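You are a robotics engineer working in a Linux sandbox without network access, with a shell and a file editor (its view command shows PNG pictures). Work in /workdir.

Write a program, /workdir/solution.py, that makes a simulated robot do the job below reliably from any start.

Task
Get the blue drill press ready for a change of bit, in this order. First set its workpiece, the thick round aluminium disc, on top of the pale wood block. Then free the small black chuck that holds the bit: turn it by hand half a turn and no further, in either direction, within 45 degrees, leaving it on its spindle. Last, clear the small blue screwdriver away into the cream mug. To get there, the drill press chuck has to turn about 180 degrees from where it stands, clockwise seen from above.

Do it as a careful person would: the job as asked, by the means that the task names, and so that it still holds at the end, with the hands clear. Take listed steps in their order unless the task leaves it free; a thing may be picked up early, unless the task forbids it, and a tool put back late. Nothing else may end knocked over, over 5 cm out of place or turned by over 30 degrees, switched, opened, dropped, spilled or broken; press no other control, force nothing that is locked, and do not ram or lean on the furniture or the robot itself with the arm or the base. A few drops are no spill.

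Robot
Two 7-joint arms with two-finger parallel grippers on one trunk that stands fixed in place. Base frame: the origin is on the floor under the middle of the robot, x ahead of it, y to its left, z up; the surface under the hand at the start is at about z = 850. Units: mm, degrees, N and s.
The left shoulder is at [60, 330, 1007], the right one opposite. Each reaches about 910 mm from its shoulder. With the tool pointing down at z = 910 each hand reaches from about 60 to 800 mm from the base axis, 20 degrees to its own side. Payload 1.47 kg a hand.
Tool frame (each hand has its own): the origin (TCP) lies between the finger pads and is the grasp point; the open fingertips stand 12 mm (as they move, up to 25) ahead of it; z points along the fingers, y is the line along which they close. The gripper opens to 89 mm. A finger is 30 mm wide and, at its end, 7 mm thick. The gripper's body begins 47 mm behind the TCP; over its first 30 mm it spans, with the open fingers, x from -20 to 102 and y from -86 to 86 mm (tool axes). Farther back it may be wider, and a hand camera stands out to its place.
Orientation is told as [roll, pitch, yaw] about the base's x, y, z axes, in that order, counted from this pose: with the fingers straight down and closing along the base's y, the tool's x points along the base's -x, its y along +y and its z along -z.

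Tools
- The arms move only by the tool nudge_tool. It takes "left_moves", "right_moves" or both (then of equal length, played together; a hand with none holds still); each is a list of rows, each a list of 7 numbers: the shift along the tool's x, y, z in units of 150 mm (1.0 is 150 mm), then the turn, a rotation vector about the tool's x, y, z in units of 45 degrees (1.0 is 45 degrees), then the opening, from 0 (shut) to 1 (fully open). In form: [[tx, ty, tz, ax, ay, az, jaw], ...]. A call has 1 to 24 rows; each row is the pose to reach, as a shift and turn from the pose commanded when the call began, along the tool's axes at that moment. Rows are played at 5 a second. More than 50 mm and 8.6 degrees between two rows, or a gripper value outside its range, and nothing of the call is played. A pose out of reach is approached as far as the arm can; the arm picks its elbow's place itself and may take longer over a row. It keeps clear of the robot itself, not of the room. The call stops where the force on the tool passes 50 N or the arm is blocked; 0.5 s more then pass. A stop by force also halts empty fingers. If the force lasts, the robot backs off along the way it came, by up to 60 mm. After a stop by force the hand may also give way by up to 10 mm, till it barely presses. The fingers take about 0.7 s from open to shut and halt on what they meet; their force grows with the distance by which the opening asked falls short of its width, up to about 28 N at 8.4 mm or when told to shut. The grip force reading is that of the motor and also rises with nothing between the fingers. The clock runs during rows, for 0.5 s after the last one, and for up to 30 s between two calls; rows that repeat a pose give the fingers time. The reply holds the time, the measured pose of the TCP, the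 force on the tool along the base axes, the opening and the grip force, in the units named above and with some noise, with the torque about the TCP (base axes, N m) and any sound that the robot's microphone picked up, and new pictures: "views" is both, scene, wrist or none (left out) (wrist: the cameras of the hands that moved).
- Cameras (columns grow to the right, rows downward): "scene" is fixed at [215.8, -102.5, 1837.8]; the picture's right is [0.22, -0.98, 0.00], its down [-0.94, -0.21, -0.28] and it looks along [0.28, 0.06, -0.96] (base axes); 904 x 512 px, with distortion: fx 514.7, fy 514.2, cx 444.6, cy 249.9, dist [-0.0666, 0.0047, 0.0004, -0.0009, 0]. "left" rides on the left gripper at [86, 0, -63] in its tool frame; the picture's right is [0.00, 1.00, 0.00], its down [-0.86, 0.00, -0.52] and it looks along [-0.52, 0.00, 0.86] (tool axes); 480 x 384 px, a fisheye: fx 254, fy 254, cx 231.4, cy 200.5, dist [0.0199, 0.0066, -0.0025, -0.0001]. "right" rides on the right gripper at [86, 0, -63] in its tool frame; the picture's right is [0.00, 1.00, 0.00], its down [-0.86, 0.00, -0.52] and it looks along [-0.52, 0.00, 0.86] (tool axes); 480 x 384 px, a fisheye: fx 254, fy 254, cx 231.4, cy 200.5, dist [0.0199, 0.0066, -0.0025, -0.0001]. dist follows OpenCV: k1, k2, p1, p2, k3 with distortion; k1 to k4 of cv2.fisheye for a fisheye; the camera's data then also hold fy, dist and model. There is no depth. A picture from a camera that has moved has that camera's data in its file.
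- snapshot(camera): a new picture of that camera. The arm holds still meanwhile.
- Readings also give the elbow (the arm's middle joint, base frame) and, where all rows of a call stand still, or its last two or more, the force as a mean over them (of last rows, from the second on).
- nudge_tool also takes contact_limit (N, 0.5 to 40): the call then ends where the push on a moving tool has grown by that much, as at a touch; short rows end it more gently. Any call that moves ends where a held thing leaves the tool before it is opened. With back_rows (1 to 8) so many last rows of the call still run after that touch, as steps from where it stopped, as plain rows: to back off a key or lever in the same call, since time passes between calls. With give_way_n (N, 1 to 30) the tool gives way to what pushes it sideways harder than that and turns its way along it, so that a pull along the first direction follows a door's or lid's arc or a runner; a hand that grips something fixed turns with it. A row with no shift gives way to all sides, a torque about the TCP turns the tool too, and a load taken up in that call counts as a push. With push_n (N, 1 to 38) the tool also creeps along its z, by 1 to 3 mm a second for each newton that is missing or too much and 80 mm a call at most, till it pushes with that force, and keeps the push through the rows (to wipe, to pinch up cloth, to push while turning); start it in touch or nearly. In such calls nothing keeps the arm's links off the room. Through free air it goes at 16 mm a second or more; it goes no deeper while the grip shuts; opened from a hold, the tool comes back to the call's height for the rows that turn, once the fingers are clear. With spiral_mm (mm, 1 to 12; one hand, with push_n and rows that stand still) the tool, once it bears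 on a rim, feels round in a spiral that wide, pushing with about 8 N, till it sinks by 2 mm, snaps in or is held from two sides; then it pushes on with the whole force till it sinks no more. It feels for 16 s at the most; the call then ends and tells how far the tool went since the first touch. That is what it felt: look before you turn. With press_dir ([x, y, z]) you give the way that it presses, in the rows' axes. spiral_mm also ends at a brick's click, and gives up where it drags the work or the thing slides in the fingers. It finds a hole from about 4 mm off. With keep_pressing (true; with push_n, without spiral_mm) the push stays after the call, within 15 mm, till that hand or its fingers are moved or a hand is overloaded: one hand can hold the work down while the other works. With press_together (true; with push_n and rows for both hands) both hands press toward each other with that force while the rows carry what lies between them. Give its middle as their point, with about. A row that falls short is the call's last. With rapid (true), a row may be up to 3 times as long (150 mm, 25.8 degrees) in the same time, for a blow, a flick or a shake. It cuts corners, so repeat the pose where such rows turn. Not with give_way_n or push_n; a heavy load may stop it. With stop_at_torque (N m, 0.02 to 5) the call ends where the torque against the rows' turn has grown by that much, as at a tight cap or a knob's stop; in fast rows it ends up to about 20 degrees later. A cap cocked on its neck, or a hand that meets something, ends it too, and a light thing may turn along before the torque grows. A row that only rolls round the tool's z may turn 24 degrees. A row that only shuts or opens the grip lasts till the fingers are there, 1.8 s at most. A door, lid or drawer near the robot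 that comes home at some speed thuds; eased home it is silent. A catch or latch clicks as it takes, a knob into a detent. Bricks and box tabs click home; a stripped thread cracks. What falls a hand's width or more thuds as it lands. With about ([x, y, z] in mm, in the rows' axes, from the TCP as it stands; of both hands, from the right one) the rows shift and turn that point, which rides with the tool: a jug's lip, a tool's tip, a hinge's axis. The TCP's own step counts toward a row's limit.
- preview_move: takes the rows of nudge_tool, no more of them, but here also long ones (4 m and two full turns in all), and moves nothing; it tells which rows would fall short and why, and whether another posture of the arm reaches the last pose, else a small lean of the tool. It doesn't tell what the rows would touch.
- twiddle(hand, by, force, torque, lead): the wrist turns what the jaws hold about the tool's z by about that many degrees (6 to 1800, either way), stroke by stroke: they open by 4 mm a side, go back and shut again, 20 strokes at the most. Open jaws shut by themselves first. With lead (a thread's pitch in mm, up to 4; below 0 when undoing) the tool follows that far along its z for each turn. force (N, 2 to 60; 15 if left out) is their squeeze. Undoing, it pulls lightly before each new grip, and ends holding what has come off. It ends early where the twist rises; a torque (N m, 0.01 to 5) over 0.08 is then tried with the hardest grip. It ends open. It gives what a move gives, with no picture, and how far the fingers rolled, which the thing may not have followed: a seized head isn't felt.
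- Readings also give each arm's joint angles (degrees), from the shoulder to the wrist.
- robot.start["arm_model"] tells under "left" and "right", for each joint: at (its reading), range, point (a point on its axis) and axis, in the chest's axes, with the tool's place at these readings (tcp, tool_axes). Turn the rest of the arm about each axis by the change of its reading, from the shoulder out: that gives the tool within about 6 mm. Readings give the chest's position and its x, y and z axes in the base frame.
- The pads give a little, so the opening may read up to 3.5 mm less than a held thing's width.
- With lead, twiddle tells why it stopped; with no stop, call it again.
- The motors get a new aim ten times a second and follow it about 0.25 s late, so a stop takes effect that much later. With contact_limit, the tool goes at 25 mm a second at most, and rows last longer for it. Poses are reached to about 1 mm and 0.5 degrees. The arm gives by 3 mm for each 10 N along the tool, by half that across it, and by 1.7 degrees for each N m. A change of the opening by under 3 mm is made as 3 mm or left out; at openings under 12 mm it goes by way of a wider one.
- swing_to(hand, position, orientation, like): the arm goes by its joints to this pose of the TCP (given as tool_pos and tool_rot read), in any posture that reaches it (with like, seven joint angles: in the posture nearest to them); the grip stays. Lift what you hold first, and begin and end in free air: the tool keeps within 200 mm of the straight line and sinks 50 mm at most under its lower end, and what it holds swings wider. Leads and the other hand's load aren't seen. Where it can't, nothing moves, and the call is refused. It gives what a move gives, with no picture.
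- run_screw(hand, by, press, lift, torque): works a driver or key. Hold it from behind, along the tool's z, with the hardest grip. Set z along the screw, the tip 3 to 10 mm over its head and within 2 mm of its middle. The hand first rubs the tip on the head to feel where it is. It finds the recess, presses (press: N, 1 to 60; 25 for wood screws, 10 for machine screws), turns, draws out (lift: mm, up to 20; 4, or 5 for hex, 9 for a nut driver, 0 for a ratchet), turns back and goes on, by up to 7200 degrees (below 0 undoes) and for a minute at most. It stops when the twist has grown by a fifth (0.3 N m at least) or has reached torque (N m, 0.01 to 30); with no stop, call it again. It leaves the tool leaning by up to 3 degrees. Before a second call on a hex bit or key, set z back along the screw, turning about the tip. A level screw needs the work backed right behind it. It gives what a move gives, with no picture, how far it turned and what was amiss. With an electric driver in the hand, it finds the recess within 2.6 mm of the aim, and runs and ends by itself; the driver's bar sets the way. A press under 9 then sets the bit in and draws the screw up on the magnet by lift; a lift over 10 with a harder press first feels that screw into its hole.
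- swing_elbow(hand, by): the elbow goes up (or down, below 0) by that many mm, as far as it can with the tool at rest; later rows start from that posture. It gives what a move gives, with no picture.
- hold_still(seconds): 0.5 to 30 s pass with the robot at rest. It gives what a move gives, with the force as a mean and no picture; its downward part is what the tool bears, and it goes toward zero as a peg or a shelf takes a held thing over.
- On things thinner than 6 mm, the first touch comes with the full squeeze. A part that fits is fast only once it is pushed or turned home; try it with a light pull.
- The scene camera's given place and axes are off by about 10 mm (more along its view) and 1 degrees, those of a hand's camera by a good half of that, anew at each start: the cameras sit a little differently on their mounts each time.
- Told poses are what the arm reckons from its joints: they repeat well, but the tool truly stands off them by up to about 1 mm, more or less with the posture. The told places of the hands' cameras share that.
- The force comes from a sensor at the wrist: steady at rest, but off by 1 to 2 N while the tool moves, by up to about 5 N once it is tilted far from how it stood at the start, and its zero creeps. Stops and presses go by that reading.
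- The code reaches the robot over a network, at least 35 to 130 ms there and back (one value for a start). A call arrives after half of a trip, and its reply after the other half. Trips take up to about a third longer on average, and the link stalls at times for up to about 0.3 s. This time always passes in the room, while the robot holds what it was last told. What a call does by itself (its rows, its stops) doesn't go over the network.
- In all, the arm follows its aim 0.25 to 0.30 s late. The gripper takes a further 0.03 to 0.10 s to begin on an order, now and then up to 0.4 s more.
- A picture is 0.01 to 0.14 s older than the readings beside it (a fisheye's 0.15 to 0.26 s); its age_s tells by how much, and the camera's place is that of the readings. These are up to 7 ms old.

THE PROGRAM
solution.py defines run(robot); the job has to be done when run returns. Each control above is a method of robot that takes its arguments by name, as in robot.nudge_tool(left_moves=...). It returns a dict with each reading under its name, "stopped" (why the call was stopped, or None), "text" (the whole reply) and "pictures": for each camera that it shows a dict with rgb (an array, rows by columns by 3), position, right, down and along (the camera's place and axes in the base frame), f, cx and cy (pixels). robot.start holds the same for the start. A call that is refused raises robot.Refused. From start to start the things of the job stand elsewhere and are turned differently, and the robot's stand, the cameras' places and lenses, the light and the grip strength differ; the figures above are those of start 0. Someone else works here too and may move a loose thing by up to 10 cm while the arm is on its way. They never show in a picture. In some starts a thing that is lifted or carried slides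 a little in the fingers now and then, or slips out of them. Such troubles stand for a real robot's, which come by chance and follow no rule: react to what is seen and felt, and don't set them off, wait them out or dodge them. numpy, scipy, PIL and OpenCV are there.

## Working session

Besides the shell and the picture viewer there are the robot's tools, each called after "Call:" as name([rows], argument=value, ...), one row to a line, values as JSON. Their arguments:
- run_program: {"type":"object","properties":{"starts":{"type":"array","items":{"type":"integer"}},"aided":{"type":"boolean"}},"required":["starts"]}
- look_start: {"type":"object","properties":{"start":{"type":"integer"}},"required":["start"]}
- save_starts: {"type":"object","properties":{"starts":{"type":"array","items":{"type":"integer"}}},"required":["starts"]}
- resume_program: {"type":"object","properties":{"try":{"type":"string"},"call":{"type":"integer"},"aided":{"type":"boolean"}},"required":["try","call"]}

Start 0 reads:
time: 0.0
left_tool_pos: [380.1, 94.0, 1161.9]
left_tool_rot: [0.0, 0.0, 0.0]
left_force: [0.0, 0.0, 0.0]
left_wrist_torque: [0.0, 0.0, 0.0]
left_opening: 88.8
left_grasp_force: 0.0
left_joint angles: [43.6, -12.9, -5.9, 98.2, -1.3, 94.5, -142.3]
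left_elbow: [53.1, 344.1, 1304.1]
right_tool_pos: [326.9, -215.3, 1203.3]
right_tool_rot: [0.0, 0.1, 0.1]
right_force: [0.0, 0.0, 0.0]
right_wrist_torque: [0.0, 0.0, 0.0]
right_opening: 88.8
right_grasp_force: 0.0
right_joint angles: [69.0, -34.8, -25.7, 103.7, -15.0, 107.9, -137.2]
right_elbow: [34.9, -458.0, 1275.0]
chest position: [-0.2, 0.1, 1006.9]
chest axes: [[1.0, 0.0004, 0.0], [-0.0004, 1.0, 0.0], [0.0, 0.0, 1.0]]
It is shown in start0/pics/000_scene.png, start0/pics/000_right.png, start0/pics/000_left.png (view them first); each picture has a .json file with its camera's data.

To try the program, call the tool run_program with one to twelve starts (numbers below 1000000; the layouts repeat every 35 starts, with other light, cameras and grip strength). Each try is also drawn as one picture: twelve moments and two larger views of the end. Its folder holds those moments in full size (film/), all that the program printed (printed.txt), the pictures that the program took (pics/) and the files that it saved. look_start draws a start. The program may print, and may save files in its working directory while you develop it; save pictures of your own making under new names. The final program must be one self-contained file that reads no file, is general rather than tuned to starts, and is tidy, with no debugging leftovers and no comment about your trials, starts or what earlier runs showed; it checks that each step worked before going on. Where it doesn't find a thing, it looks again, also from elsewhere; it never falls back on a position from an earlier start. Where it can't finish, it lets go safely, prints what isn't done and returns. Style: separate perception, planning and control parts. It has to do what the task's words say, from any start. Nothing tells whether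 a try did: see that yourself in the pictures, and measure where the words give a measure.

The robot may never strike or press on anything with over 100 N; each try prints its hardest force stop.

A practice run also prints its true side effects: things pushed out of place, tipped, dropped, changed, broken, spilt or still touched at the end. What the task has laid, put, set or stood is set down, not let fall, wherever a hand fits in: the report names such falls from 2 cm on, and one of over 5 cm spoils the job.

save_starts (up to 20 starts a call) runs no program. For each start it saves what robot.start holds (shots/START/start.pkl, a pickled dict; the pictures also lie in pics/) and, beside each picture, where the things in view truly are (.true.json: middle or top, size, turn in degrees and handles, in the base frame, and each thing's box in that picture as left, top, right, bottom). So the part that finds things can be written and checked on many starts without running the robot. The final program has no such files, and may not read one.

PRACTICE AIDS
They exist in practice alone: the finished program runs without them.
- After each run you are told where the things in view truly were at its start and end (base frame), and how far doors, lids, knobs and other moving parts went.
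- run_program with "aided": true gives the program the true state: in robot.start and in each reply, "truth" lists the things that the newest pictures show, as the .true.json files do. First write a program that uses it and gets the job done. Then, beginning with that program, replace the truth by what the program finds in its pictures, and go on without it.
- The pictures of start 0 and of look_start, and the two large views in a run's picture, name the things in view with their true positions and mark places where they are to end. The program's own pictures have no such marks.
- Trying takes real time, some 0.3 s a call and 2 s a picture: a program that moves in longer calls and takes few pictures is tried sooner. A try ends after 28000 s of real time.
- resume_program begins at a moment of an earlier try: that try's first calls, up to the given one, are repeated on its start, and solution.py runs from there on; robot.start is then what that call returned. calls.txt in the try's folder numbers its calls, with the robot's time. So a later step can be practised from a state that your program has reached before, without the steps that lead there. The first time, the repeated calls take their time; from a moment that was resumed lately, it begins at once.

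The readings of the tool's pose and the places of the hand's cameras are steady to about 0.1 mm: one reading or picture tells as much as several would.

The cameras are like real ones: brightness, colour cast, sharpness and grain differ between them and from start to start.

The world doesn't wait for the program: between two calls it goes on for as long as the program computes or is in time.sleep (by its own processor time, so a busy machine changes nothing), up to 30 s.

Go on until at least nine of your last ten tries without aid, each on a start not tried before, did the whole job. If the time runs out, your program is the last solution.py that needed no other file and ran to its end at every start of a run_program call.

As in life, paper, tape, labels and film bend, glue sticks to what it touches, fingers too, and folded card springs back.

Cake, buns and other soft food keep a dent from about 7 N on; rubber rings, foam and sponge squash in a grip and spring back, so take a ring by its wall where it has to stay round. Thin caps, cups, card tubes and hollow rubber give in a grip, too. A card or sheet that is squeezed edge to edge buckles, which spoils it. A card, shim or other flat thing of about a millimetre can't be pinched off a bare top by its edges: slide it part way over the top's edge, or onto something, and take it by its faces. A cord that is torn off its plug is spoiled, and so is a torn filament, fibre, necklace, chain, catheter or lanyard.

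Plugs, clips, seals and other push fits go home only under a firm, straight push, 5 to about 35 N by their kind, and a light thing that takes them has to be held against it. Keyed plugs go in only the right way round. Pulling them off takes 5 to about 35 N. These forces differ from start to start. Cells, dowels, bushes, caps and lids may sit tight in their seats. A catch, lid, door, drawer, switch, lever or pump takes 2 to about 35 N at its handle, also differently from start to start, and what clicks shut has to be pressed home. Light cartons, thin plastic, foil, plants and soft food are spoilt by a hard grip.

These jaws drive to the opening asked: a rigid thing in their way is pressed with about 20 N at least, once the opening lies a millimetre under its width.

```bash
cd /workdir; ls -laR . | head -50; cat start0/pics/*.json; nproc; python3 -V; pip list 2>/dev/null
```

```text
.:
total 16
drwxr-xr-x  4 agent agent 4096 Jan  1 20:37 .
drwxr-xr-x 22 root  root  4096 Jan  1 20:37 ..
drwxr-xr-x  2 agent agent 4096 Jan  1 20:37 pics
drwxr-xr-x  3 agent agent 4096 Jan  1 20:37 start0

./pics:
total 8
drwxr-xr-x 2 agent agent 4096 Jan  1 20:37 .
drwxr-xr-x 4 agent agent 4096 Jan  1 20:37 ..

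./start0:
total 12
drwxr-xr-x 3 agent agent 4096 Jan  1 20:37 .
drwxr-xr-x 4 agent agent 4096 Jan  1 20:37 ..
drwxr-xr-x 2 agent agent 4096 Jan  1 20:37 pics

./start0/pics:
total 1268
drwxr-xr-x 2 agent agent   4096 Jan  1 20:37 .
drwxr-xr-x 3 agent agent   4096 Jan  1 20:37 ..
-rw-r--r-- 1 agent agent    271 Jan  1  1970 000_left.json
-rw-r--r-- 1 agent agent 265960 Jan  1  1970 000_left.png
-rw-r--r-- 1 agent agent    273 Jan  1  1970 000_right.json
-rw-r--r-- 1 agent agent 304649 Jan  1  1970 000_right.png
-rw-r--r-- 1 agent agent    276 Jan  1  1970 000_scene.json
-rw-r--r-- 1 agent agent 701700 Jan  1  1970 000_scene.png
{"position": [294.1, 95.5, 1225.7], "right": [-0.0009, 1.0, -0.0025], "down": [0.8565, 0.0022, 0.5163], "along": [0.5163, -0.0017, -0.8565], "f": 254.0, "cx": 231.4, "cy": 200.5, "fy": 254.0, "dist": [0.0199, 0.0066, -0.0025, -0.0001], "model": "fisheye", "age_s": 0.231}{"position": [240.9, -216.1, 1267.4], "right": [-0.0012, 1.0, -0.0025], "down": [0.8578, 0.0023, 0.5141], "along": [0.5141, -0.0016, -0.8578], "f": 254.0, "cx": 231.4, "cy": 200.5, "fy": 254.0, "dist": [0.0199, 0.0066, -0.0025, -0.0001], "model": "fisheye", "age_s": 0.241}{"position": [215.8, -102.5, 1837.8], "right": [0.2172, -0.9761, 0.0], "down": [-0.9366, -0.2084, -0.2818], "along": [0.2751, 0.0612, -0.9595], "f": 514.7, "cx": 444.6, "cy": 249.9, "fy": 514.2, "dist": [-0.0666, 0.0047, 0.0004, -0.0009, 0], "model": "radial", "age_s": 0.048}2
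Python 3.13.15
```

View /workdir/start0/pics/000_scene.png

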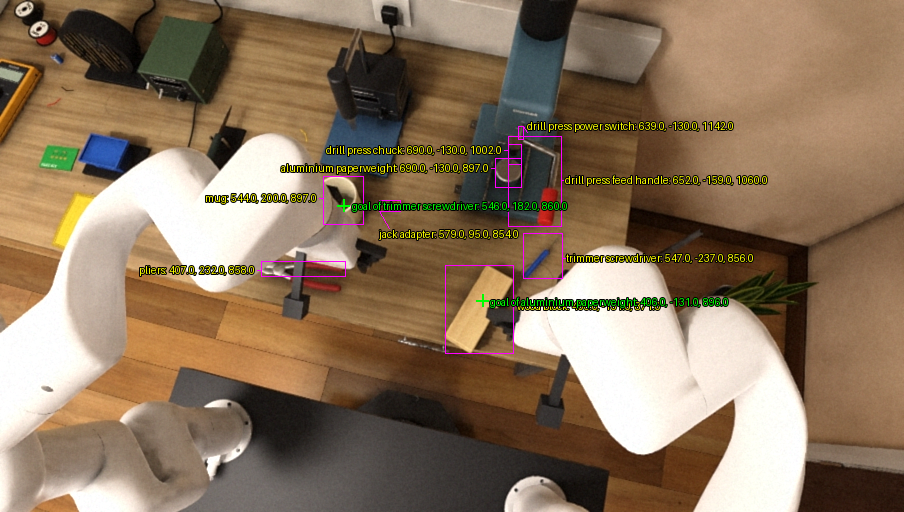

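View /workdir/start0/pics/000_right.png

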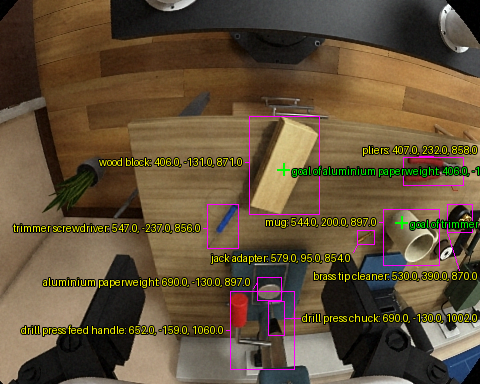

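View /workdir/start0/pics/000_left.png

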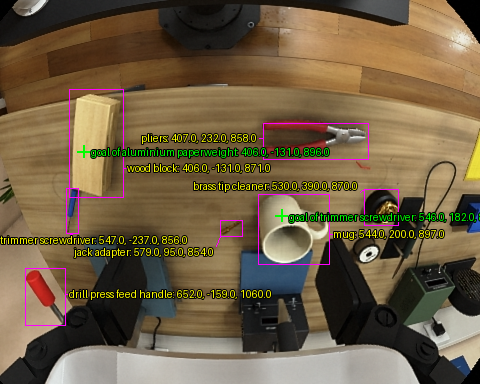

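Call:
save_starts(starts=[0,1,2,3,4,5,6,7,8,9,10,11,12,13,14,15,16,17,18,19])

```text
shots/0: start.pkl, pics/000_scene.true.json, pics/000_right.true.json, pics/000_left.true.json
shots/1: start.pkl, pics/000_scene.true.json, pics/000_right.true.json, pics/000_left.true.json
shots/2: start.pkl, pics/000_scene.true.json, pics/000_right.true.json, pics/000_left.true.json
shots/3: start.pkl, pics/000_scene.true.json, pics/000_right.true.json, pics/000_left.true.json
shots/4: start.pkl, pics/000_scene.true.json, pics/000_right.true.json, pics/000_left.true.json
shots/5: start.pkl, pics/000_scene.true.json, pics/000_right.true.json, pics/000_left.true.json
shots/6: start.pkl, pics/000_scene.true.json, pics/000_right.true.json, pics/000_left.true.json
shots/7: start.pkl, pics/000_scene.true.json, pics/000_right.true.json, pics/000_left.true.json
shots/8: start.pkl, pics/000_scene.true.json, pics/000_right.true.json, pics/000_left.true.json
shots/9: start.pkl, pics/000_scene.true.json, pics/000_right.true.json, pics/000_left.true.json
shots/10: start.pkl, pics/000_scene.true.json, pics/000_right.true.json, pics/000_left.true.json
shots/11: start.pkl, pics/000_scene.true.json, pics/000_right.true.json, pics/000_left.true.json
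shots/12: start.pkl, pics/000_scene.true.json, pics/000_right.true.json, pics/000_left.true.json
shots/13: start.pkl, pics/000_scene.true.json, pics/000_right.true.json, pics/000_left.true.json
shots/14: start.pkl, pics/000_scene.true.json, pics/000_right.true.json, pics/000_left.true.json
shots/15: start.pkl, pics/000_scene.true.json, pics/000_right.true.json, pics/000_left.true.json
shots/16: start.pkl, pics/000_scene.true.json, pics/000_right.true.json, pics/000_left.true.json
shots/17: start.pkl, pics/000_scene.true.json, pics/000_right.true.json, pics/000_left.true.json
shots/18: start.pkl, pics/000_scene.true.json, pics/000_right.true.json, pics/000_left.true.json
shots/19: start.pkl, pics/000_scene.true.json, pics/000_right.true.json, pics/000_left.true.json
```

```bash
cd /workdir; ls -R shots/0; cat shots/0/pics/000_scene.true.json; echo; cat shots/0/pics/000_right.true.json; python3 -c "
import pickle,numpy as np
d=pickle.load(open('shots/0/start.pkl','rb'))
for k,v in d.items():
    if k=='pictures':
        for c,p in v.items(): print(c,{a:(b if a!='rgb' else b.shape) for a,b in p.items()})
    else: print(k,v)
"; python3 -c "import cv2,scipy,numpy,PIL;print(cv2.__version__,scipy.__version__,numpy.__version__)"; python3 -c "import matplotlib"; python3 -c "import sklearn";python3 -c "import torch"; which gcc; free -g
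```

```text
shots/0:
pics
start.pkl

shots/0/pics:
000_left.json
000_left.png
000_left.true.json
000_right.json
000_right.png
000_right.true.json
000_scene.json
000_scene.png
000_scene.true.json
{"time_s": 0.0, "things": [{"name": "aluminium paperweight", "centre": [690.0, -130.0, 897.0], "size": [52.0, 52.0, 24.0], "yaw": 90.0, "tilt": 0, "foot_top_z": [885.0, 909.0], "box": [495, 158, 521, 187]}, {"name": "wood block", "centre": [406.0, -131.0, 871.0], "size": [160.0, 60.0, 43.0], "yaw": 162.0, "tilt": 0, "foot_top_z": [850.0, 893.0], "box": [445, 265, 513, 353]}, {"name": "drill press chuck", "centre": [690.0, -130.0, 1002.0], "moves": "turns", "axis": [0.0, 0.0, -1.0], "pivot": [690.0, -130.0, 1000.0], "now": 0.0, "shut_open": [0.0, 360.0], "box": [508, 144, 521, 164]}, {"name": "trimmer screwdriver", "centre": [547.0, -237.0, 856.0], "size": [120.0, 11.0, 11.0], "yaw": -29.0, "tilt": 0, "foot_top_z": [850.0, 861.0], "box": [523, 233, 562, 278]}, {"name": "mug", "centre": [544.0, 200.0, 897.0], "size": [116.0, 78.0, 95.0], "yaw": 97.0, "tilt": 0, "foot_top_z": [850.0, 945.0], "handles": [[537.0, 253.0, 905.0]], "box": [323, 176, 363, 224]}, {"name": "drill press power switch", "centre": [639.0, -130.0, 1142.0], "handles": [[635.0, -130.0, 1140.0]], "moves": "turns", "axis": [0.0, 1.0, 0.0], "pivot": [650.0, -130.0, 1147.0], "now": -24.0, "shut_open": [-24.0, 24.0], "box": [518, 126, 523, 139]}, {"name": "pliers", "centre": [407.0, 232.0, 858.0], "size": [173.0, 40.0, 16.0], "yaw": 95.0, "tilt": 1, "foot_top_z": [848.0, 867.0], "handles": [[403.0, 191.0, 857.0]], "box": [261, 261, 345, 276]}, {"name": "drill press feed handle", "centre": [652.0, -159.0, 1060.0], "handles": [[570.0, -205.0, 1040.0]], "moves": "slides", "axis": [0.0, 0.0, -1.0], "now": -0.0, "shut_open":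 [0.0, 52.0], "box": [508, 136, 561, 226]}, {"name": "jack adapter", "centre": [579.0, 95.0, 854.0], "size": [44.0, 8.0, 10.0], "yaw": 127.0, "tilt": 30, "foot_top_z": [846.0, 861.0], "box": [379, 200, 400, 211]}, {"name": "brass tip cleaner", "centre": [530.0, 390.0, 870.0], "size": [66.0, 66.0, 41.0], "yaw": 90.0, "tilt": 0, "foot_top_z": [850.0, 891.0]}]}
{"time_s": 0.0, "things": [{"name": "aluminium paperweight", "centre": [690.0, -130.0, 897.0], "size": [52.0, 52.0, 24.0], "yaw": 90.0, "tilt": 0, "foot_top_z": [885.0, 909.0], "box": [257, 277, 281, 300]}, {"name": "wood block", "centre": [406.0, -131.0, 871.0], "size": [160.0, 60.0, 43.0], "yaw": 162.0, "tilt": 0, "foot_top_z": [850.0, 893.0], "box": [249, 116, 319, 214]}, {"name": "drill press chuck", "centre": [690.0, -130.0, 1002.0], "moves": "turns", "axis": [0.0, 0.0, -1.0], "pivot": [690.0, -130.0, 1000.0], "now": 0.0, "shut_open": [0.0, 360.0], "box": [268, 301, 284, 335]}, {"name": "trimmer screwdriver", "centre": [547.0, -237.0, 856.0], "size": [120.0, 11.0, 11.0], "yaw": -29.0, "tilt": 0, "foot_top_z": [850.0, 861.0], "box": [207, 204, 238, 248]}, {"name": "mug", "centre": [544.0, 200.0, 897.0], "size": [116.0, 78.0, 95.0], "yaw": 97.0, "tilt": 0, "foot_top_z": [850.0, 945.0], "handles": [[537.0, 253.0, 905.0]], "box": [383, 209, 439, 265]}, {"name": "drill press power switch", "centre": [639.0, -130.0, 1142.0], "handles": [[635.0, -130.0, 1140.0]], "moves": "turns", "axis": [0.0, 1.0, 0.0], "pivot": [650.0, -130.0, 1147.0], "now": -24.0, "shut_open": [-24.0, 24.0]}, {"name": "pliers", "centre": [407.0, 232.0, 858.0], "size": [173.0, 40.0, 16.0], "yaw": 95.0, "tilt": 1, "foot_top_z": [848.0, 867.0], "handles": [[403.0, 191.0, 857.0]], "box": [403, 157, 463, 185]}, {"name": "drill press feed handle", "centre":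 [652.0, -159.0, 1060.0], "handles": [[570.0, -205.0, 1040.0]], "moves": "slides", "axis": [0.0, 0.0, -1.0], "now": -0.0, "shut_open": [0.0, 52.0], "box": [230, 291, 294, 369]}, {"name": "jack adapter", "centre": [579.0, 95.0, 854.0], "size": [44.0, 8.0, 10.0], "yaw": 127.0, "tilt": 30, "foot_top_z": [846.0, 861.0], "box": [357, 230, 374, 244]}, {"name": "brass tip cleaner", "centre": [530.0, 390.0, 870.0], "size": [66.0, 66.0, 41.0], "yaw": 90.0, "tilt": 0, "foot_top_z": [850.0, 891.0], "box": [447, 204, 472, 232]}]}stopped None
text time: 0.0
left_tool_pos: [380.1, 94.0, 1161.9]
left_tool_rot: [0.0, 0.0, 0.0]
left_force: [0.0, 0.0, 0.0]
left_wrist_torque: [0.0, 0.0, 0.0]
left_opening: 88.8
left_grasp_force: 0.0
left_joint angles: [43.6, -12.9, -5.9, 98.2, -1.3, 94.5, -142.3]
left_elbow: [53.1, 344.1, 1304.1]
right_tool_pos: [326.9, -215.3, 1203.3]
right_tool_rot: [0.0, 0.1, 0.1]
right_force: [0.0, 0.0, 0.0]
right_wrist_torque: [0.0, 0.0, 0.0]
right_opening: 88.8
right_grasp_force: 0.0
right_joint angles: [69.0, -34.8, -25.7, 103.7, -15.0, 107.9, -137.2]
right_elbow: [34.9, -458.0, 1275.0]
chest position: [-0.2, 0.1, 1006.9]
chest axes: [[1.0, 0.0004, 0.0], [-0.0004, 1.0, 0.0], [0.0, 0.0, 1.0]]
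time 0.0
left_tool_pos [380.1, 94.0, 1161.9]
left_tool_rot [0.0, 0.0, 0.0]
left_force [0.0, 0.0, 0.0]
left_wrist_torque [0.0, 0.0, 0.0]
left_opening 88.8
left_grasp_force 0.0
left_joint angles [43.6, -12.9, -5.9, 98.2, -1.3, 94.5, -142.3]
left_elbow [53.1, 344.1, 1304.1]
right_tool_pos [326.9, -215.3, 1203.3]
right_tool_rot [0.0, 0.1, 0.1]
right_force [0.0, 0.0, 0.0]
right_wrist_torque [0.0, 0.0, 0.0]
right_opening 88.8
right_grasp_force 0.0
right_joint angles [69.0, -34.8, -25.7, 103.7, -15.0, 107.9, -137.2]
right_elbow [34.9, -458.0, 1275.0]
chest position [-0.2, 0.1, 1006.9]
chest axes [[1.0, 0.0004, 0.0], [-0.0004, 1.0, 0.0], [0.0, 0.0, 1.0]]
scene {'position': array([ 215.8, -102.5, 1837.8]), 'right': array([ 0.2172, -0.9761,  0.    ]), 'down': array([-0.9366, -0.2084, -0.2818]), 'along': array([ 0.2751,  0.0612, -0.9595]), 'f': 514.7, 'cx': 444.6, 'cy': 249.9, 'fy': 514.2, 'dist': array([-0.0666,  0.0047,  0.0004, -0.0009,  0.    ]), 'model': 'radial', 'age_s': 0.048, 'rgb': (512, 904, 3)}
right {'position': array([ 240.9, -216.1, 1267.4]), 'right': array([-0.0012,  1.    , -0.0025]), 'down': array([0.8578, 0.0023, 0.5141]), 'along': array([ 0.5141, -0.0016, -0.8578]), 'f': 254.0, 'cx': 231.4, 'cy': 200.5, 'fy': 254.0, 'dist': array([ 0.0199,  0.0066, -0.0025, -0.0001]), 'model': 'fisheye', 'age_s': 0.241, 'rgb': (384, 480, 3)}
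left {'position': array([ 294.1,   95.5, 1225.7]), 'right': array([-9.0e-04,  1.0e+00, -2.5e-03]), 'down': array([0.8565, 0.0022, 0.5163]), 'along': array([ 0.5163, -0.0017, -0.8565]), 'f': 254.0, 'cx': 231.4, 'cy': 200.5, 'fy': 254.0, 'dist': array([ 0.0199,  0.0066, -0.0025, -0.0001]), 'model': 'fisheye', 'age_s': 0.231, 'rgb': (384, 480, 3)}
arm_model {'left': {'at': [43.56, -12.85, -5.95, 98.23, -1.32, 94.53, -142.34], 'range': [[-175.0, 175.0], [-116.0, 118.0], [-175.0, 175.0], [-3.0, 181.0], [-175.0, 175.0], [-95.0, 178.0], [-175.0, 175.0]], 'point': [[60.0, 330.0, 0.0], [60.0, 330.0, 0.0], [12.8, 374.9, 285.7], [53.4, 343.8, 297.3], [319.9, 140.4, 401.7], [319.9, 140.4, 401.7], [380.1, 93.9, 304.8]], 'axis': [[0.0, 0.0, -1.0], [0.6891, 0.7247, 0.0], [0.1612, -0.1533, -0.9749], [0.6122, 0.7904, -0.0231], [-0.7892, 0.609, -0.0795], [0.6109, 0.7917, -0.0001], [-0.0003, 0.0004, 1.0]], 'slides': [False, False, False, False, False, False, False], 'tcp': [380.2, 93.9, 155.0], 'tool_axes': [[-1.0, -0.0002, -0.0003], [-0.0002, 1.0, -0.0004], [0.0003, -0.0004, -1.0]]}, 'right': {'at': [69.03, -34.81, -25.7, 103.68, -15.0, 107.9, -137.24], 'range': [[-175.0, 175.0], [-116.0, 118.0], [-175.0, 175.0], [-3.0, 181.0], [-175.0, 175.0], [-95.0, 178.0], [-175.0, 175.0]], 'point': [[60.0, -330.0, 0.0], [60.0, -330.0, 0.0], [0.1, -486.2, 240.6], [35.3, -458.0, 267.6], [271.6, -266.9, 443.5], [271.6, -266.9, 443.5], [327.2, -215.3, 346.3]], 'axis': [[0.0, 0.0, 1.0], [-0.9338, 0.3579, 0.0], [-0.2043, -0.533, 0.8211], [-0.714, 0.6549, 0.2475], [0.699, 0.6465, 0.3056], [-0.6793, 0.7339, 0.0012], [-0.0022, -0.0004, -1.0]], 'slides': [False, False, False, False, False, False, False], 'tcp': [326.8, -215.4, 196.5], 'tool_axes': [[-1.0, -0.0006, 0.0022], [-0.0006, 1.0, -0.0004], [-0.0022, -0.0004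, -1.0]]}}
4.12.0 1.16.1 2.3.5
               total        used        free      shared  buff/cache   available
Mem:               3           0           3           0           0           3
Swap:              0           0           0Traceback (most recent call last):
  File "<string>", line 1, in <module>
    import matplotlib
ModuleNotFoundError: No module named 'matplotlib'
Traceback (most recent call last):
  File "<string>", line 1, in <module>
    import sklearn
ModuleNotFoundError: No module named 'sklearn'
Traceback (most recent call last):
  File "<string>", line 1, in <module>
    import torch
ModuleNotFoundError: No module named 'torch'
which: no gcc in (/usr/local/sbin:/usr/local/bin:/usr/sbin:/usr/bin:/sbin:/bin)
```

```bash
cd /workdir; mkdir -p tools out; cat > tools/summ.py <<'E'
import json,glob,pickle,os,sys
for s in sorted(int(x) for x in os.listdir('shots')):
    T={}
    for c in ['scene','left','right']:
        for t in json.load(open(f'shots/{s}/pics/000_{c}.true.json'))['things']: T.setdefault(t['name'],t)
    d=pickle.load(open(f'shots/{s}/start.pkl','rb'))
    print('==',s,'L',d['left_tool_pos'],'R',d['right_tool_pos'],'chest',d['chest position'],'cam',d['pictures']['scene']['position'])
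    for n,t in sorted(T.items()):
        print('   ',n,t['centre'],t.get('size',''),t.get('yaw',''),t.get('foot_top_z',''),t.get('handles',''),t.get('now',''))
E
python3 tools/summ.py
python3 -c "
from PIL import Image
for k in range(0,20,4):
    W=Image.new('RGB',(1808,1024))
    for i in range(4): W.paste(Image.open(f'shots/{k+i}/pics/000_scene.png'),((i%2)*904,(i//2)*512))
    W.save(f'out/sc{k}.png')
"
```

```text
== 0 L [380.1, 94.0, 1161.9] R [326.9, -215.3, 1203.3] chest [-0.2, 0.1, 1006.9] cam [ 215.8 -102.5 1837.8]
    aluminium paperweight [690.0, -130.0, 897.0] [52.0, 52.0, 24.0] 90.0 [885.0, 909.0]  
    brass tip cleaner [530.0, 390.0, 870.0] [66.0, 66.0, 41.0] 90.0 [850.0, 891.0]  
    drill press chuck [690.0, -130.0, 1002.0]     0.0
    drill press feed handle [652.0, -159.0, 1060.0]    [[570.0, -205.0, 1040.0]] -0.0
    drill press power switch [639.0, -130.0, 1142.0]    [[635.0, -130.0, 1140.0]] -24.0
    jack adapter [579.0, 95.0, 854.0] [44.0, 8.0, 10.0] 127.0 [846.0, 861.0]  
    mug [544.0, 200.0, 897.0] [116.0, 78.0, 95.0] 97.0 [850.0, 945.0] [[537.0, 253.0, 905.0]] 
    pliers [407.0, 232.0, 858.0] [173.0, 40.0, 16.0] 95.0 [848.0, 867.0] [[403.0, 191.0, 857.0]] 
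    trimmer screwdriver [547.0, -237.0, 856.0] [120.0, 11.0, 11.0] -29.0 [850.0, 861.0]  
    wood block [406.0, -131.0, 871.0] [160.0, 60.0, 43.0] 162.0 [850.0, 893.0]  
== 1 L [368.0, 133.5, 1244.6] R [337.9, -197.7, 1182.3] chest [0.1, 0.1, 1007.1] cam [ 545.   307.1 1843.8]
    aluminium paperweight [790.0, -130.0, 897.0] [52.0, 52.0, 24.0] 90.0 [885.0, 909.0]  
    drill press chuck [790.0, -130.0, 1002.0]     0.0
    drill press feed handle [752.0, -159.0, 1060.0]    [[670.0, -205.0, 1040.0]] -0.0
    drill press power switch [739.0, -130.0, 1142.0]    [[735.0, -130.0, 1140.0]] -24.0
    mug [617.0, 261.0, 897.0] [116.0, 78.0, 95.0] -12.0 [850.0, 945.0] [[670.0, 249.0, 905.0]] 
    pliers [507.0, 232.0, 858.0] [173.0, 40.0, 16.0] 95.0 [848.0, 867.0] [[503.0, 191.0, 857.0]] 
    trimmer screwdriver [662.0, -9.0, 856.0] [120.0, 11.0, 11.0] 23.0 [850.0, 861.0]  
    wood block [627.0, -260.0, 871.0] [160.0, 60.0, 43.0] 53.0 [850.0, 893.0]  
== 2 L [355.4, 163.3, 1258.5] R [363.4, -145.3, 1247.5] chest [-0.0, -0.0, 1007.0] cam [ 289.   195.2 1909. ]
    aluminium paperweight [640.0, 20.0, 897.0] [52.0, 52.0, 24.0] 90.0 [885.0, 909.0]  
    drill press chuck [640.0, 20.0, 1002.0]     0.0
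    drill press feed handle [602.0, -10.0, 1060.0]    [[520.0, -55.0, 1040.0]] -0.0
    drill press power switch [588.0, 20.0, 1142.0]    [[584.0, 20.0, 1140.0]] -24.0
    jack adapter [529.0, 245.0, 854.0] [44.0, 8.0, 10.0] 127.0 [846.0, 861.0]  
    mug [494.0, 406.0, 897.0] [116.0, 78.0, 95.0] 11.0 [850.0, 945.0] [[546.0, 417.0, 905.0]] 
    trimmer screwdriver [356.0, -43.0, 856.0] [120.0, 11.0, 11.0] 23.0 [850.0, 861.0]  
    wood block [435.0, -195.0, 871.0] [160.0, 60.0, 43.0] 162.0 [850.0, 893.0]  
== 3 L [370.9, 125.4, 1231.6] R [349.7, -177.8, 1193.1] chest [-0.1, 0.1, 1007.1] cam [ 471.2  265.1 1855.4]
    aluminium paperweight [640.0, -130.0, 897.0] [52.0, 52.0, 24.0] 90.0 [885.0, 909.0]  
    drill press chuck [640.0, -130.0, 1002.0]     0.0
    drill press feed handle [602.0, -160.0, 1060.0]    [[520.0, -205.0, 1040.0]] -0.0
    drill press power switch [588.0, -130.0, 1142.0]    [[584.0, -130.0, 1140.0]] -24.0
    jack adapter [529.0, 95.0, 854.0] [44.0, 8.0, 10.0] 127.0 [846.0, 861.0]  
    mug [506.0, 262.0, 897.0] [116.0, 78.0, 95.0] 155.0 [850.0, 945.0] [[457.0, 284.0, 905.0]] 
    pliers [358.0, 232.0, 858.0] [173.0, 40.0, 16.0] 95.0 [848.0, 867.0] [[353.0, 191.0, 857.0]] 
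    trimmer screwdriver [481.0, -147.0, 856.0] [120.0, 11.0, 11.0] -145.0 [850.0, 861.0]  
    wire offcut [401.0, 330.0, 852.0] [36.0, 13.0, 5.0] -105.0 [849.0, 855.0]  
    wood block [444.0, -334.0, 871.0] [160.0, 60.0, 43.0] 120.0 [850.0, 893.0]  
== 4 L [367.4, 135.0, 1243.8] R [332.4, -206.4, 1183.9] chest [-0.1, 0.0, 1006.9] cam [ 402.6  226.  1825.3]
    aluminium paperweight [790.0, -130.0, 897.0] [52.0, 52.0, 24.0] 90.0 [885.0, 909.0]  
    drill press chuck [790.0, -130.0, 1002.0]     0.0
    drill press feed handle [752.0, -159.0, 1060.0]    [[670.0, -205.0, 1040.0]] -0.0
    drill press power switch [739.0, -130.0, 1142.0]    [[735.0, -130.0, 1140.0]] -24.0
    mug [652.0, 246.0, 897.0] [116.0, 78.0, 95.0] 95.0 [850.0, 945.0] [[648.0, 300.0, 905.0]] 
    pliers [507.0, 232.0, 858.0] [173.0, 40.0, 16.0] 95.0 [848.0, 867.0] [[503.0, 191.0, 857.0]] 
    trimmer screwdriver [718.0, 10.0, 856.0] [120.0, 11.0, 11.0] -174.0 [850.0, 861.0]  
    wood block [551.0, -290.0, 871.0] [160.0, 60.0, 43.0] 83.0 [850.0, 893.0]  
== 5 L [385.8, 66.8, 1192.4] R [339.3, -196.1, 1232.5] chest [-0.0, -0.0, 1006.9] cam [ 362.7 -239.5 1848.1]
    aluminium paperweight [790.0, -130.0, 897.0] [52.0, 52.0, 24.0] 90.0 [885.0, 909.0]  
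    drill press chuck [790.0, -130.0, 1002.0]     0.0
    drill press feed handle [752.0, -159.0, 1060.0]    [[670.0, -205.0, 1040.0]] -0.0
    drill press power switch [739.0, -130.0, 1142.0]    [[735.0, -130.0, 1140.0]] -24.0
    mug [604.0, 227.0, 897.0] [116.0, 78.0, 95.0] -95.0 [850.0, 945.0] [[600.0, 174.0, 905.0]] 
    pliers [507.0, 232.0, 858.0] [173.0, 40.0, 16.0] 95.0 [848.0, 867.0] [[503.0, 191.0, 857.0]] 
    trimmer screwdriver [600.0, -154.0, 856.0] [120.0, 11.0, 11.0] 145.0 [850.0, 861.0]  
    wood block [680.0, -276.0, 873.0] [160.0, 60.0, 43.0] -159.0 [850.0, 895.0]  
== 6 L [314.0, 65.1, 1254.9] R [329.4, -212.1, 1180.9] chest [-0.0, 0.1, 1007.0] cam [ 422.8  191.6 1817.2]
    aluminium paperweight [640.0, -180.0, 897.0] [52.0, 52.0, 24.0] 90.0 [885.0, 909.0]  
    drill press chuck [640.0, -180.0, 1002.0]     0.0
    drill press feed handle [602.0, -209.0, 1060.0]    [[520.0, -255.0, 1040.0]] -0.0
    drill press power switch [589.0, -180.0, 1142.0]    [[585.0, -180.0, 1140.0]] -24.0
    mug [469.0, 139.0, 897.0] [116.0, 78.0, 95.0] -91.0 [850.0, 945.0] [[467.0, 86.0, 905.0]] 
    pliers [357.0, 182.0, 858.0] [173.0, 40.0, 16.0] 95.0 [848.0, 867.0] [[353.0, 141.0, 857.0]] 
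    trimmer screwdriver [430.0, -35.0, 856.0] [120.0, 11.0, 11.0] 80.0 [850.0, 861.0]  
    wood block [428.0, -196.0, 871.0] [160.0, 60.0, 43.0] 113.0 [850.0, 893.0]  
== 7 L [383.6, 80.7, 1226.7] R [334.9, -202.5, 1199.5] chest [-0.1, -0.0, 1007.1] cam [ 201.4 -234.8 2173.2]
    aluminium paperweight [640.0, -180.0, 897.0] [52.0, 52.0, 24.0] 90.0 [885.0, 909.0]  
    drill press chuck [640.0, -180.0, 1002.0]     0.0
    drill press feed handle [602.0, -209.0, 1060.0]    [[520.0, -255.0, 1040.0]] -0.0
    drill press power switch [589.0, -180.0, 1142.0]    [[585.0, -180.0, 1140.0]] -24.0
    jack adapter [529.0, 45.0, 854.0] [44.0, 8.0, 10.0] 127.0 [846.0, 861.0]  
    mug [485.0, 151.0, 897.0] [116.0, 78.0, 95.0] 162.0 [850.0, 945.0] [[434.0, 168.0, 905.0]] 
    pliers [357.0, 182.0, 858.0] [173.0, 40.0, 16.0] 95.0 [848.0, 867.0] [[353.0, 141.0, 857.0]] 
    trimmer screwdriver [458.0, 16.0, 856.0] [120.0, 11.0, 11.0] 116.0 [850.0, 861.0]  
    wood block [350.0, -337.0, 871.0] [160.0, 60.0, 43.0] -175.0 [850.0, 893.0]  
== 8 L [370.9, 124.8, 1185.1] R [347.9, -180.8, 1233.6] chest [-0.1, -0.1, 1007.2] cam [ 131.2  326.8 2175.5]
    aluminium paperweight [740.0, -80.0, 897.0] [52.0, 52.0, 24.0] 90.0 [885.0, 909.0]  
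    drill press chuck [740.0, -80.0, 1002.0]     0.0
    drill press feed handle [702.0, -109.0, 1060.0]    [[620.0, -155.0, 1040.0]] -0.0
    drill press power switch [688.0, -80.0, 1142.0]    [[685.0, -80.0, 1140.0]] -24.0
    jack adapter [629.0, 145.0, 854.0] [44.0, 8.0, 10.0] 127.0 [846.0, 861.0]  
    mug [603.0, 252.0, 897.0] [116.0, 78.0, 95.0] 90.0 [850.0, 945.0] [[603.0, 306.0, 905.0]] 
    pliers [457.0, 282.0, 858.0] [173.0, 40.0, 16.0] 95.0 [848.0, 867.0] [[453.0, 241.0, 857.0]] 
    trimmer screwdriver [428.0, -73.0, 856.0] [120.0, 11.0, 11.0] -63.0 [850.0, 861.0]  
    wire offcut [501.0, 381.0, 852.0] [36.0, 13.0, 5.0] -105.0 [849.0, 855.0]  
    wood block [589.0, -291.0, 871.0] [160.0, 60.0, 43.0] -19.0 [850.0, 893.0]  
== 9 L [351.4, 173.7, 1254.5] R [360.6, -149.4, 1260.2] chest [-0.0, -0.0, 1007.0] cam [  52.    89.8 1816.8]
    aluminium paperweight [640.0, -80.0, 897.0] [52.0, 52.0, 24.0] 90.0 [885.0, 909.0]  
    drill press chuck [640.0, -80.0, 1002.0]     0.0
    drill press feed handle [602.0, -110.0, 1060.0]    [[520.0, -155.0, 1040.0]] -0.0
    drill press power switch [588.0, -80.0, 1142.0]    [[584.0, -80.0, 1140.0]] -24.0
    jack adapter [529.0, 145.0, 854.0] [44.0, 8.0, 10.0] 127.0 [846.0, 861.0]  
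    mug [479.0, 308.0, 897.0] [116.0, 78.0, 95.0] 15.0 [850.0, 945.0] [[531.0, 322.0, 905.0]] 
    pliers [358.0, 282.0, 858.0] [173.0, 40.0, 16.0] 95.0 [848.0, 867.0] [[353.0, 241.0, 857.0]] 
    trimmer screwdriver [298.0, 46.0, 856.0] [120.0, 11.0, 11.0] -107.0 [850.0, 861.0]  
    wood block [341.0, -187.0, 871.0] [160.0, 60.0, 43.0] -144.0 [850.0, 893.0]  
== 10 L [361.1, 151.5, 1157.9] R [362.3, -149.8, 1190.4] chest [0.1, 0.0, 1007.0] cam [ 241.   108.3 1864.7]
    aluminium paperweight [690.0, -30.0, 897.0] [52.0, 52.0, 24.0] 90.0 [885.0, 909.0]  
    drill press chuck [690.0, -30.0, 1002.0]     0.0
    drill press feed handle [652.0, -59.0, 1060.0]    [[570.0, -105.0, 1040.0]] -0.0
    drill press power switch [638.0, -30.0, 1142.0]    [[634.0, -30.0, 1140.0]] -24.0
    jack adapter [579.0, 195.0, 854.0] [44.0, 8.0, 10.0] 127.0 [846.0, 861.0]  
    mug [560.0, 312.0, 897.0] [116.0, 78.0, 95.0] 168.0 [850.0, 945.0] [[508.0, 324.0, 905.0]] 
    pliers [407.0, 332.0, 858.0] [173.0, 40.0, 16.0] 95.0 [848.0, 867.0] [[403.0, 291.0, 857.0]] 
    trimmer screwdriver [503.0, 29.0, 856.0] [120.0, 11.0, 11.0] 55.0 [850.0, 861.0]  
    wood block [565.0, -206.0, 871.0] [160.0, 60.0, 43.0] 128.0 [850.0, 893.0]  
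== 11 L [341.4, 192.8, 1175.2] R [439.8, -219.4, 1157.6] chest [0.0, -0.1, 1007.0] cam [ 285.8   72.6 1833.6]
    aluminium paperweight [690.0, -80.0, 897.0] [52.0, 52.0, 24.0] 90.0 [885.0, 909.0]  
    brass tip cleaner [530.0, 440.0, 870.0] [66.0, 66.0, 41.0] 90.0 [850.0, 891.0]  
    drill press chuck [690.0, -80.0, 1002.0]     0.0
    drill press feed handle [652.0, -110.0, 1060.0]    [[570.0, -155.0, 1040.0]] -0.0
    drill press power switch [638.0, -80.0, 1142.0]    [[634.0, -80.0, 1140.0]] -24.0
    jack adapter [579.0, 145.0, 854.0] [44.0, 8.0, 10.0] 127.0 [846.0, 861.0]  
    mug [568.0, 299.0, 897.0] [116.0, 78.0, 95.0] -65.0 [850.0, 945.0] [[590.0, 250.0, 905.0]] 
    pliers [408.0, 282.0, 858.0] [173.0, 40.0, 16.0] 95.0 [848.0, 867.0] [[403.0, 241.0, 857.0]] 
    trimmer screwdriver [591.0, 49.0, 856.0] [120.0, 11.0, 11.0] -16.0 [850.0, 861.0]  
    wire offcut [451.0, 380.0, 852.0] [36.0, 13.0, 5.0] -105.0 [849.0, 855.0]  
    wood block [449.0, -117.0, 871.0] [160.0, 60.0, 43.0] -72.0 [850.0, 893.0]  
== 12 L [365.9, 139.7, 1167.2] R [351.2, -173.9, 1204.3] chest [-0.1, 0.0, 1007.1] cam [ 422.7  168.9 1838.9]
    aluminium paperweight [840.0, -80.0, 897.0] [52.0, 52.0, 24.0] 90.0 [885.0, 909.0]  
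    drill press chuck [840.0, -80.0, 1002.0]     0.0
    mug [667.0, 262.0, 897.0] [116.0, 78.0, 95.0] 92.0 [850.0, 945.0] [[666.0, 316.0, 905.0]] 
    pliers [557.0, 282.0, 858.0] [173.0, 40.0, 16.0] 95.0 [848.0, 867.0] [[553.0, 241.0, 857.0]] 
    trimmer screwdriver [536.0, -39.0, 856.0] [120.0, 11.0, 11.0] 10.0 [850.0, 861.0]  
    wood block [598.0, -210.0, 871.0] [160.0, 60.0, 43.0] 149.0 [850.0, 893.0]  
== 13 L [367.5, 136.2, 1194.2] R [363.0, -146.5, 1222.9] chest [-0.0, -0.0, 1006.9] cam [ 365.9   90.5 1872.7]
    aluminium paperweight [740.0, -80.0, 897.0] [52.0, 52.0, 24.0] 90.0 [885.0, 909.0]  
    drill press chuck [740.0, -80.0, 1002.0]     0.0
    drill press feed handle [702.0, -110.0, 1060.0]    [[620.0, -155.0, 1040.0]] -0.0
    drill press power switch [688.0, -80.0, 1142.0]    [[684.0, -80.0, 1140.0]] -24.0
    jack adapter [629.0, 145.0, 854.0] [44.0, 8.0, 10.0] 127.0 [846.0, 861.0]  
    mug [605.0, 269.0, 897.0] [116.0, 78.0, 95.0] 45.0 [850.0, 945.0] [[643.0, 306.0, 905.0]] 
    pliers [458.0, 282.0, 858.0] [173.0, 40.0, 16.0] 95.0 [848.0, 867.0] [[453.0, 241.0, 857.0]] 
    trimmer screwdriver [622.0, 29.0, 856.0] [120.0, 11.0, 11.0] -85.0 [850.0, 861.0]  
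    wood block [451.0, -34.0, 871.0] [160.0, 60.0, 43.0] 18.0 [850.0, 893.0]  
== 14 L [314.2, 61.9, 1234.5] R [335.7, -201.9, 1199.3] chest [0.0, 0.1, 1007.1] cam [ 277.4   71.5 1862.3]
    aluminium paperweight [690.0, -130.0, 897.0] [52.0, 52.0, 24.0] 90.0 [885.0, 909.0]  
    drill press chuck [690.0, -130.0, 1002.0]     0.0
    drill press feed handle [652.0, -159.0, 1060.0]    [[570.0, -205.0, 1040.0]] -0.0
    drill press power switch [639.0, -130.0, 1142.0]    [[635.0, -130.0, 1140.0]] -24.0
    mug [556.0, 259.0, 897.0] [116.0, 78.0, 95.0] -61.0 [850.0, 945.0] [[582.0, 212.0, 905.0]] 
    pliers [407.0, 232.0, 858.0] [173.0, 40.0, 16.0] 95.0 [848.0, 867.0] [[403.0, 191.0, 857.0]] 
    trimmer screwdriver [414.0, -80.0, 856.0] [120.0, 11.0, 11.0] -143.0 [850.0, 861.0]  
    wood block [434.0, -265.0, 871.0] [160.0, 60.0, 43.0] -70.0 [850.0, 893.0]  
== 15 L [369.4, 131.5, 1236.1] R [365.1, -142.2, 1180.7] chest [0.0, 0.2, 1007.0] cam [ 145.8 -144.7 2088.5]
    aluminium paperweight [740.0, 20.0, 897.0] [52.0, 52.0, 24.0] 90.0 [885.0, 909.0]  
    drill press chuck [740.0, 20.0, 1002.0]     0.0
    drill press feed handle [702.0, -10.0, 1060.0]    [[620.0, -55.0, 1040.0]] -0.0
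    drill press power switch [688.0, 20.0, 1142.0]    [[684.0, 20.0, 1140.0]] -24.0
    mug [514.0, 146.0, 897.0] [116.0, 78.0, 95.0] -56.0 [850.0, 945.0] [[544.0, 102.0, 905.0]] 
    trimmer screwdriver [593.0, -14.0, 856.0] [120.0, 11.0, 11.0] 91.0 [850.0, 861.0]  
    wood block [483.0, -40.0, 871.0] [160.0, 60.0, 43.0] -179.0 [850.0, 893.0]  
== 16 L [317.8, 39.0, 1173.9] R [315.0, -232.4, 1264.9] chest [0.1, 0.0, 1007.2] cam [ 541.   230.8 1798.8]
    aluminium paperweight [640.0, -180.0, 897.0] [52.0, 52.0, 24.0] 90.0 [885.0, 909.0]  
    drill press chuck [640.0, -180.0, 1002.0]     0.0
    drill press feed handle [602.0, -209.0, 1060.0]    [[520.0, -255.0, 1040.0]] -0.0
    drill press power switch [589.0, -180.0, 1142.0]    [[585.0, -180.0, 1140.0]] -24.0
    jack adapter [529.0, 45.0, 854.0] [44.0, 8.0, 10.0] 127.0 [846.0, 861.0]  
    mug [497.0, 161.0, 897.0] [116.0, 78.0, 95.0] -152.0 [850.0, 945.0] [[450.0, 136.0, 905.0]] 
    pliers [357.0, 182.0, 858.0] [173.0, 40.0, 16.0] 95.0 [848.0, 867.0] [[353.0, 141.0, 857.0]] 
    trimmer screwdriver [487.0, -124.0, 856.0] [120.0, 11.0, 11.0] -47.0 [850.0, 861.0]  
    wire offcut [401.0, 281.0, 852.0] [36.0, 13.0, 5.0] -105.0 [849.0, 855.0]  
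    wood block [445.0, -281.0, 871.0] [160.0, 60.0, 43.0] -168.0 [850.0, 893.0]  
== 17 L [360.4, 152.3, 1197.8] R [352.3, -170.8, 1255.2] chest [-0.1, -0.0, 1006.9] cam [ 286.8 -196.9 1893.7]
    aluminium paperweight [740.0, -80.0, 897.0] [52.0, 52.0, 24.0] 90.0 [885.0, 909.0]  
    drill press chuck [740.0, -80.0, 1002.0]     0.0
    drill press feed handle [702.0, -110.0, 1060.0]    [[620.0, -155.0, 1040.0]] -0.0
    drill press power switch [688.0, -80.0, 1142.0]    [[684.0, -80.0, 1140.0]] -24.0
    jack adapter [629.0, 145.0, 854.0] [44.0, 8.0, 10.0] 127.0 [846.0, 861.0]  
    mug [584.0, 326.0, 897.0] [116.0, 78.0, 95.0] 170.0 [850.0, 945.0] [[531.0, 335.0, 905.0]] 
    pliers [458.0, 282.0, 858.0] [173.0, 40.0, 16.0] 95.0 [848.0, 867.0] [[453.0, 241.0, 857.0]] 
    trimmer screwdriver [421.0, 8.0, 856.0] [120.0, 11.0, 11.0] -68.0 [850.0, 861.0]  
    wood block [555.0, -286.0, 871.0] [160.0, 60.0, 43.0] 26.0 [850.0, 893.0]  
== 18 L [332.6, 206.9, 1257.1] R [373.6, -115.1, 1177.2] chest [-0.0, 0.0, 1006.9] cam [  37.4  106.1 2134.2]
    aluminium paperweight [640.0, 20.0, 897.0] [52.0, 52.0, 24.0] 90.0 [885.0, 909.0]  
    drill press chuck [640.0, 20.0, 1002.0]     0.0
    drill press feed handle [602.0, -10.0, 1060.0]    [[520.0, -55.0, 1040.0]] -0.0
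    drill press power switch [588.0, 20.0, 1142.0]    [[584.0, 20.0, 1140.0]] -24.0
    mug [705.0, 183.0, 897.0] [116.0, 78.0, 95.0] -91.0 [850.0, 945.0] [[704.0, 130.0, 905.0]] 
    pliers [358.0, 382.0, 858.0] [173.0, 40.0, 16.0] 95.0 [848.0, 867.0] [[353.0, 341.0, 857.0]] 
    trimmer screwdriver [609.0, 170.0, 856.0] [120.0, 11.0, 11.0] 53.0 [850.0, 861.0]  
    wood block [442.0, -199.0, 871.0] [160.0, 60.0, 43.0] 0.0 [850.0, 893.0]  
== 19 L [377.0, 105.8, 1202.9] R [344.7, -186.4, 1194.2] chest [0.1, -0.0, 1006.8] cam [ 488.8  288.2 1849.5]
    aluminium paperweight [640.0, -130.0, 897.0] [52.0, 52.0, 24.0] 90.0 [885.0, 909.0]  
    drill press chuck [640.0, -130.0, 1002.0]     0.0
    drill press feed handle [602.0, -159.0, 1060.0]    [[520.0, -205.0, 1040.0]] -0.0
    drill press power switch [589.0, -130.0, 1142.0]    [[585.0, -130.0, 1140.0]] -24.0
    jack adapter [529.0, 95.0, 854.0] [44.0, 8.0, 10.0] 127.0 [846.0, 861.0]  
    mug [501.0, 274.0, 897.0] [116.0, 78.0, 95.0] 152.0 [850.0, 945.0] [[454.0, 299.0, 905.0]] 
    pliers [357.0, 232.0, 858.0] [173.0, 40.0, 16.0] 95.0 [848.0, 867.0] [[353.0, 191.0, 857.0]] 
    trimmer screwdriver [455.0, -160.0, 856.0] [120.0, 11.0, 11.0] -146.0 [850.0, 861.0]  
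    wire offcut [401.0, 331.0, 852.0] [36.0, 13.0, 5.0] -105.0 [849.0, 855.0]  
    wood block [434.0, -326.0, 871.0] [160.0, 60.0, 43.0] 71.0 [850.0, 893.0]  
```

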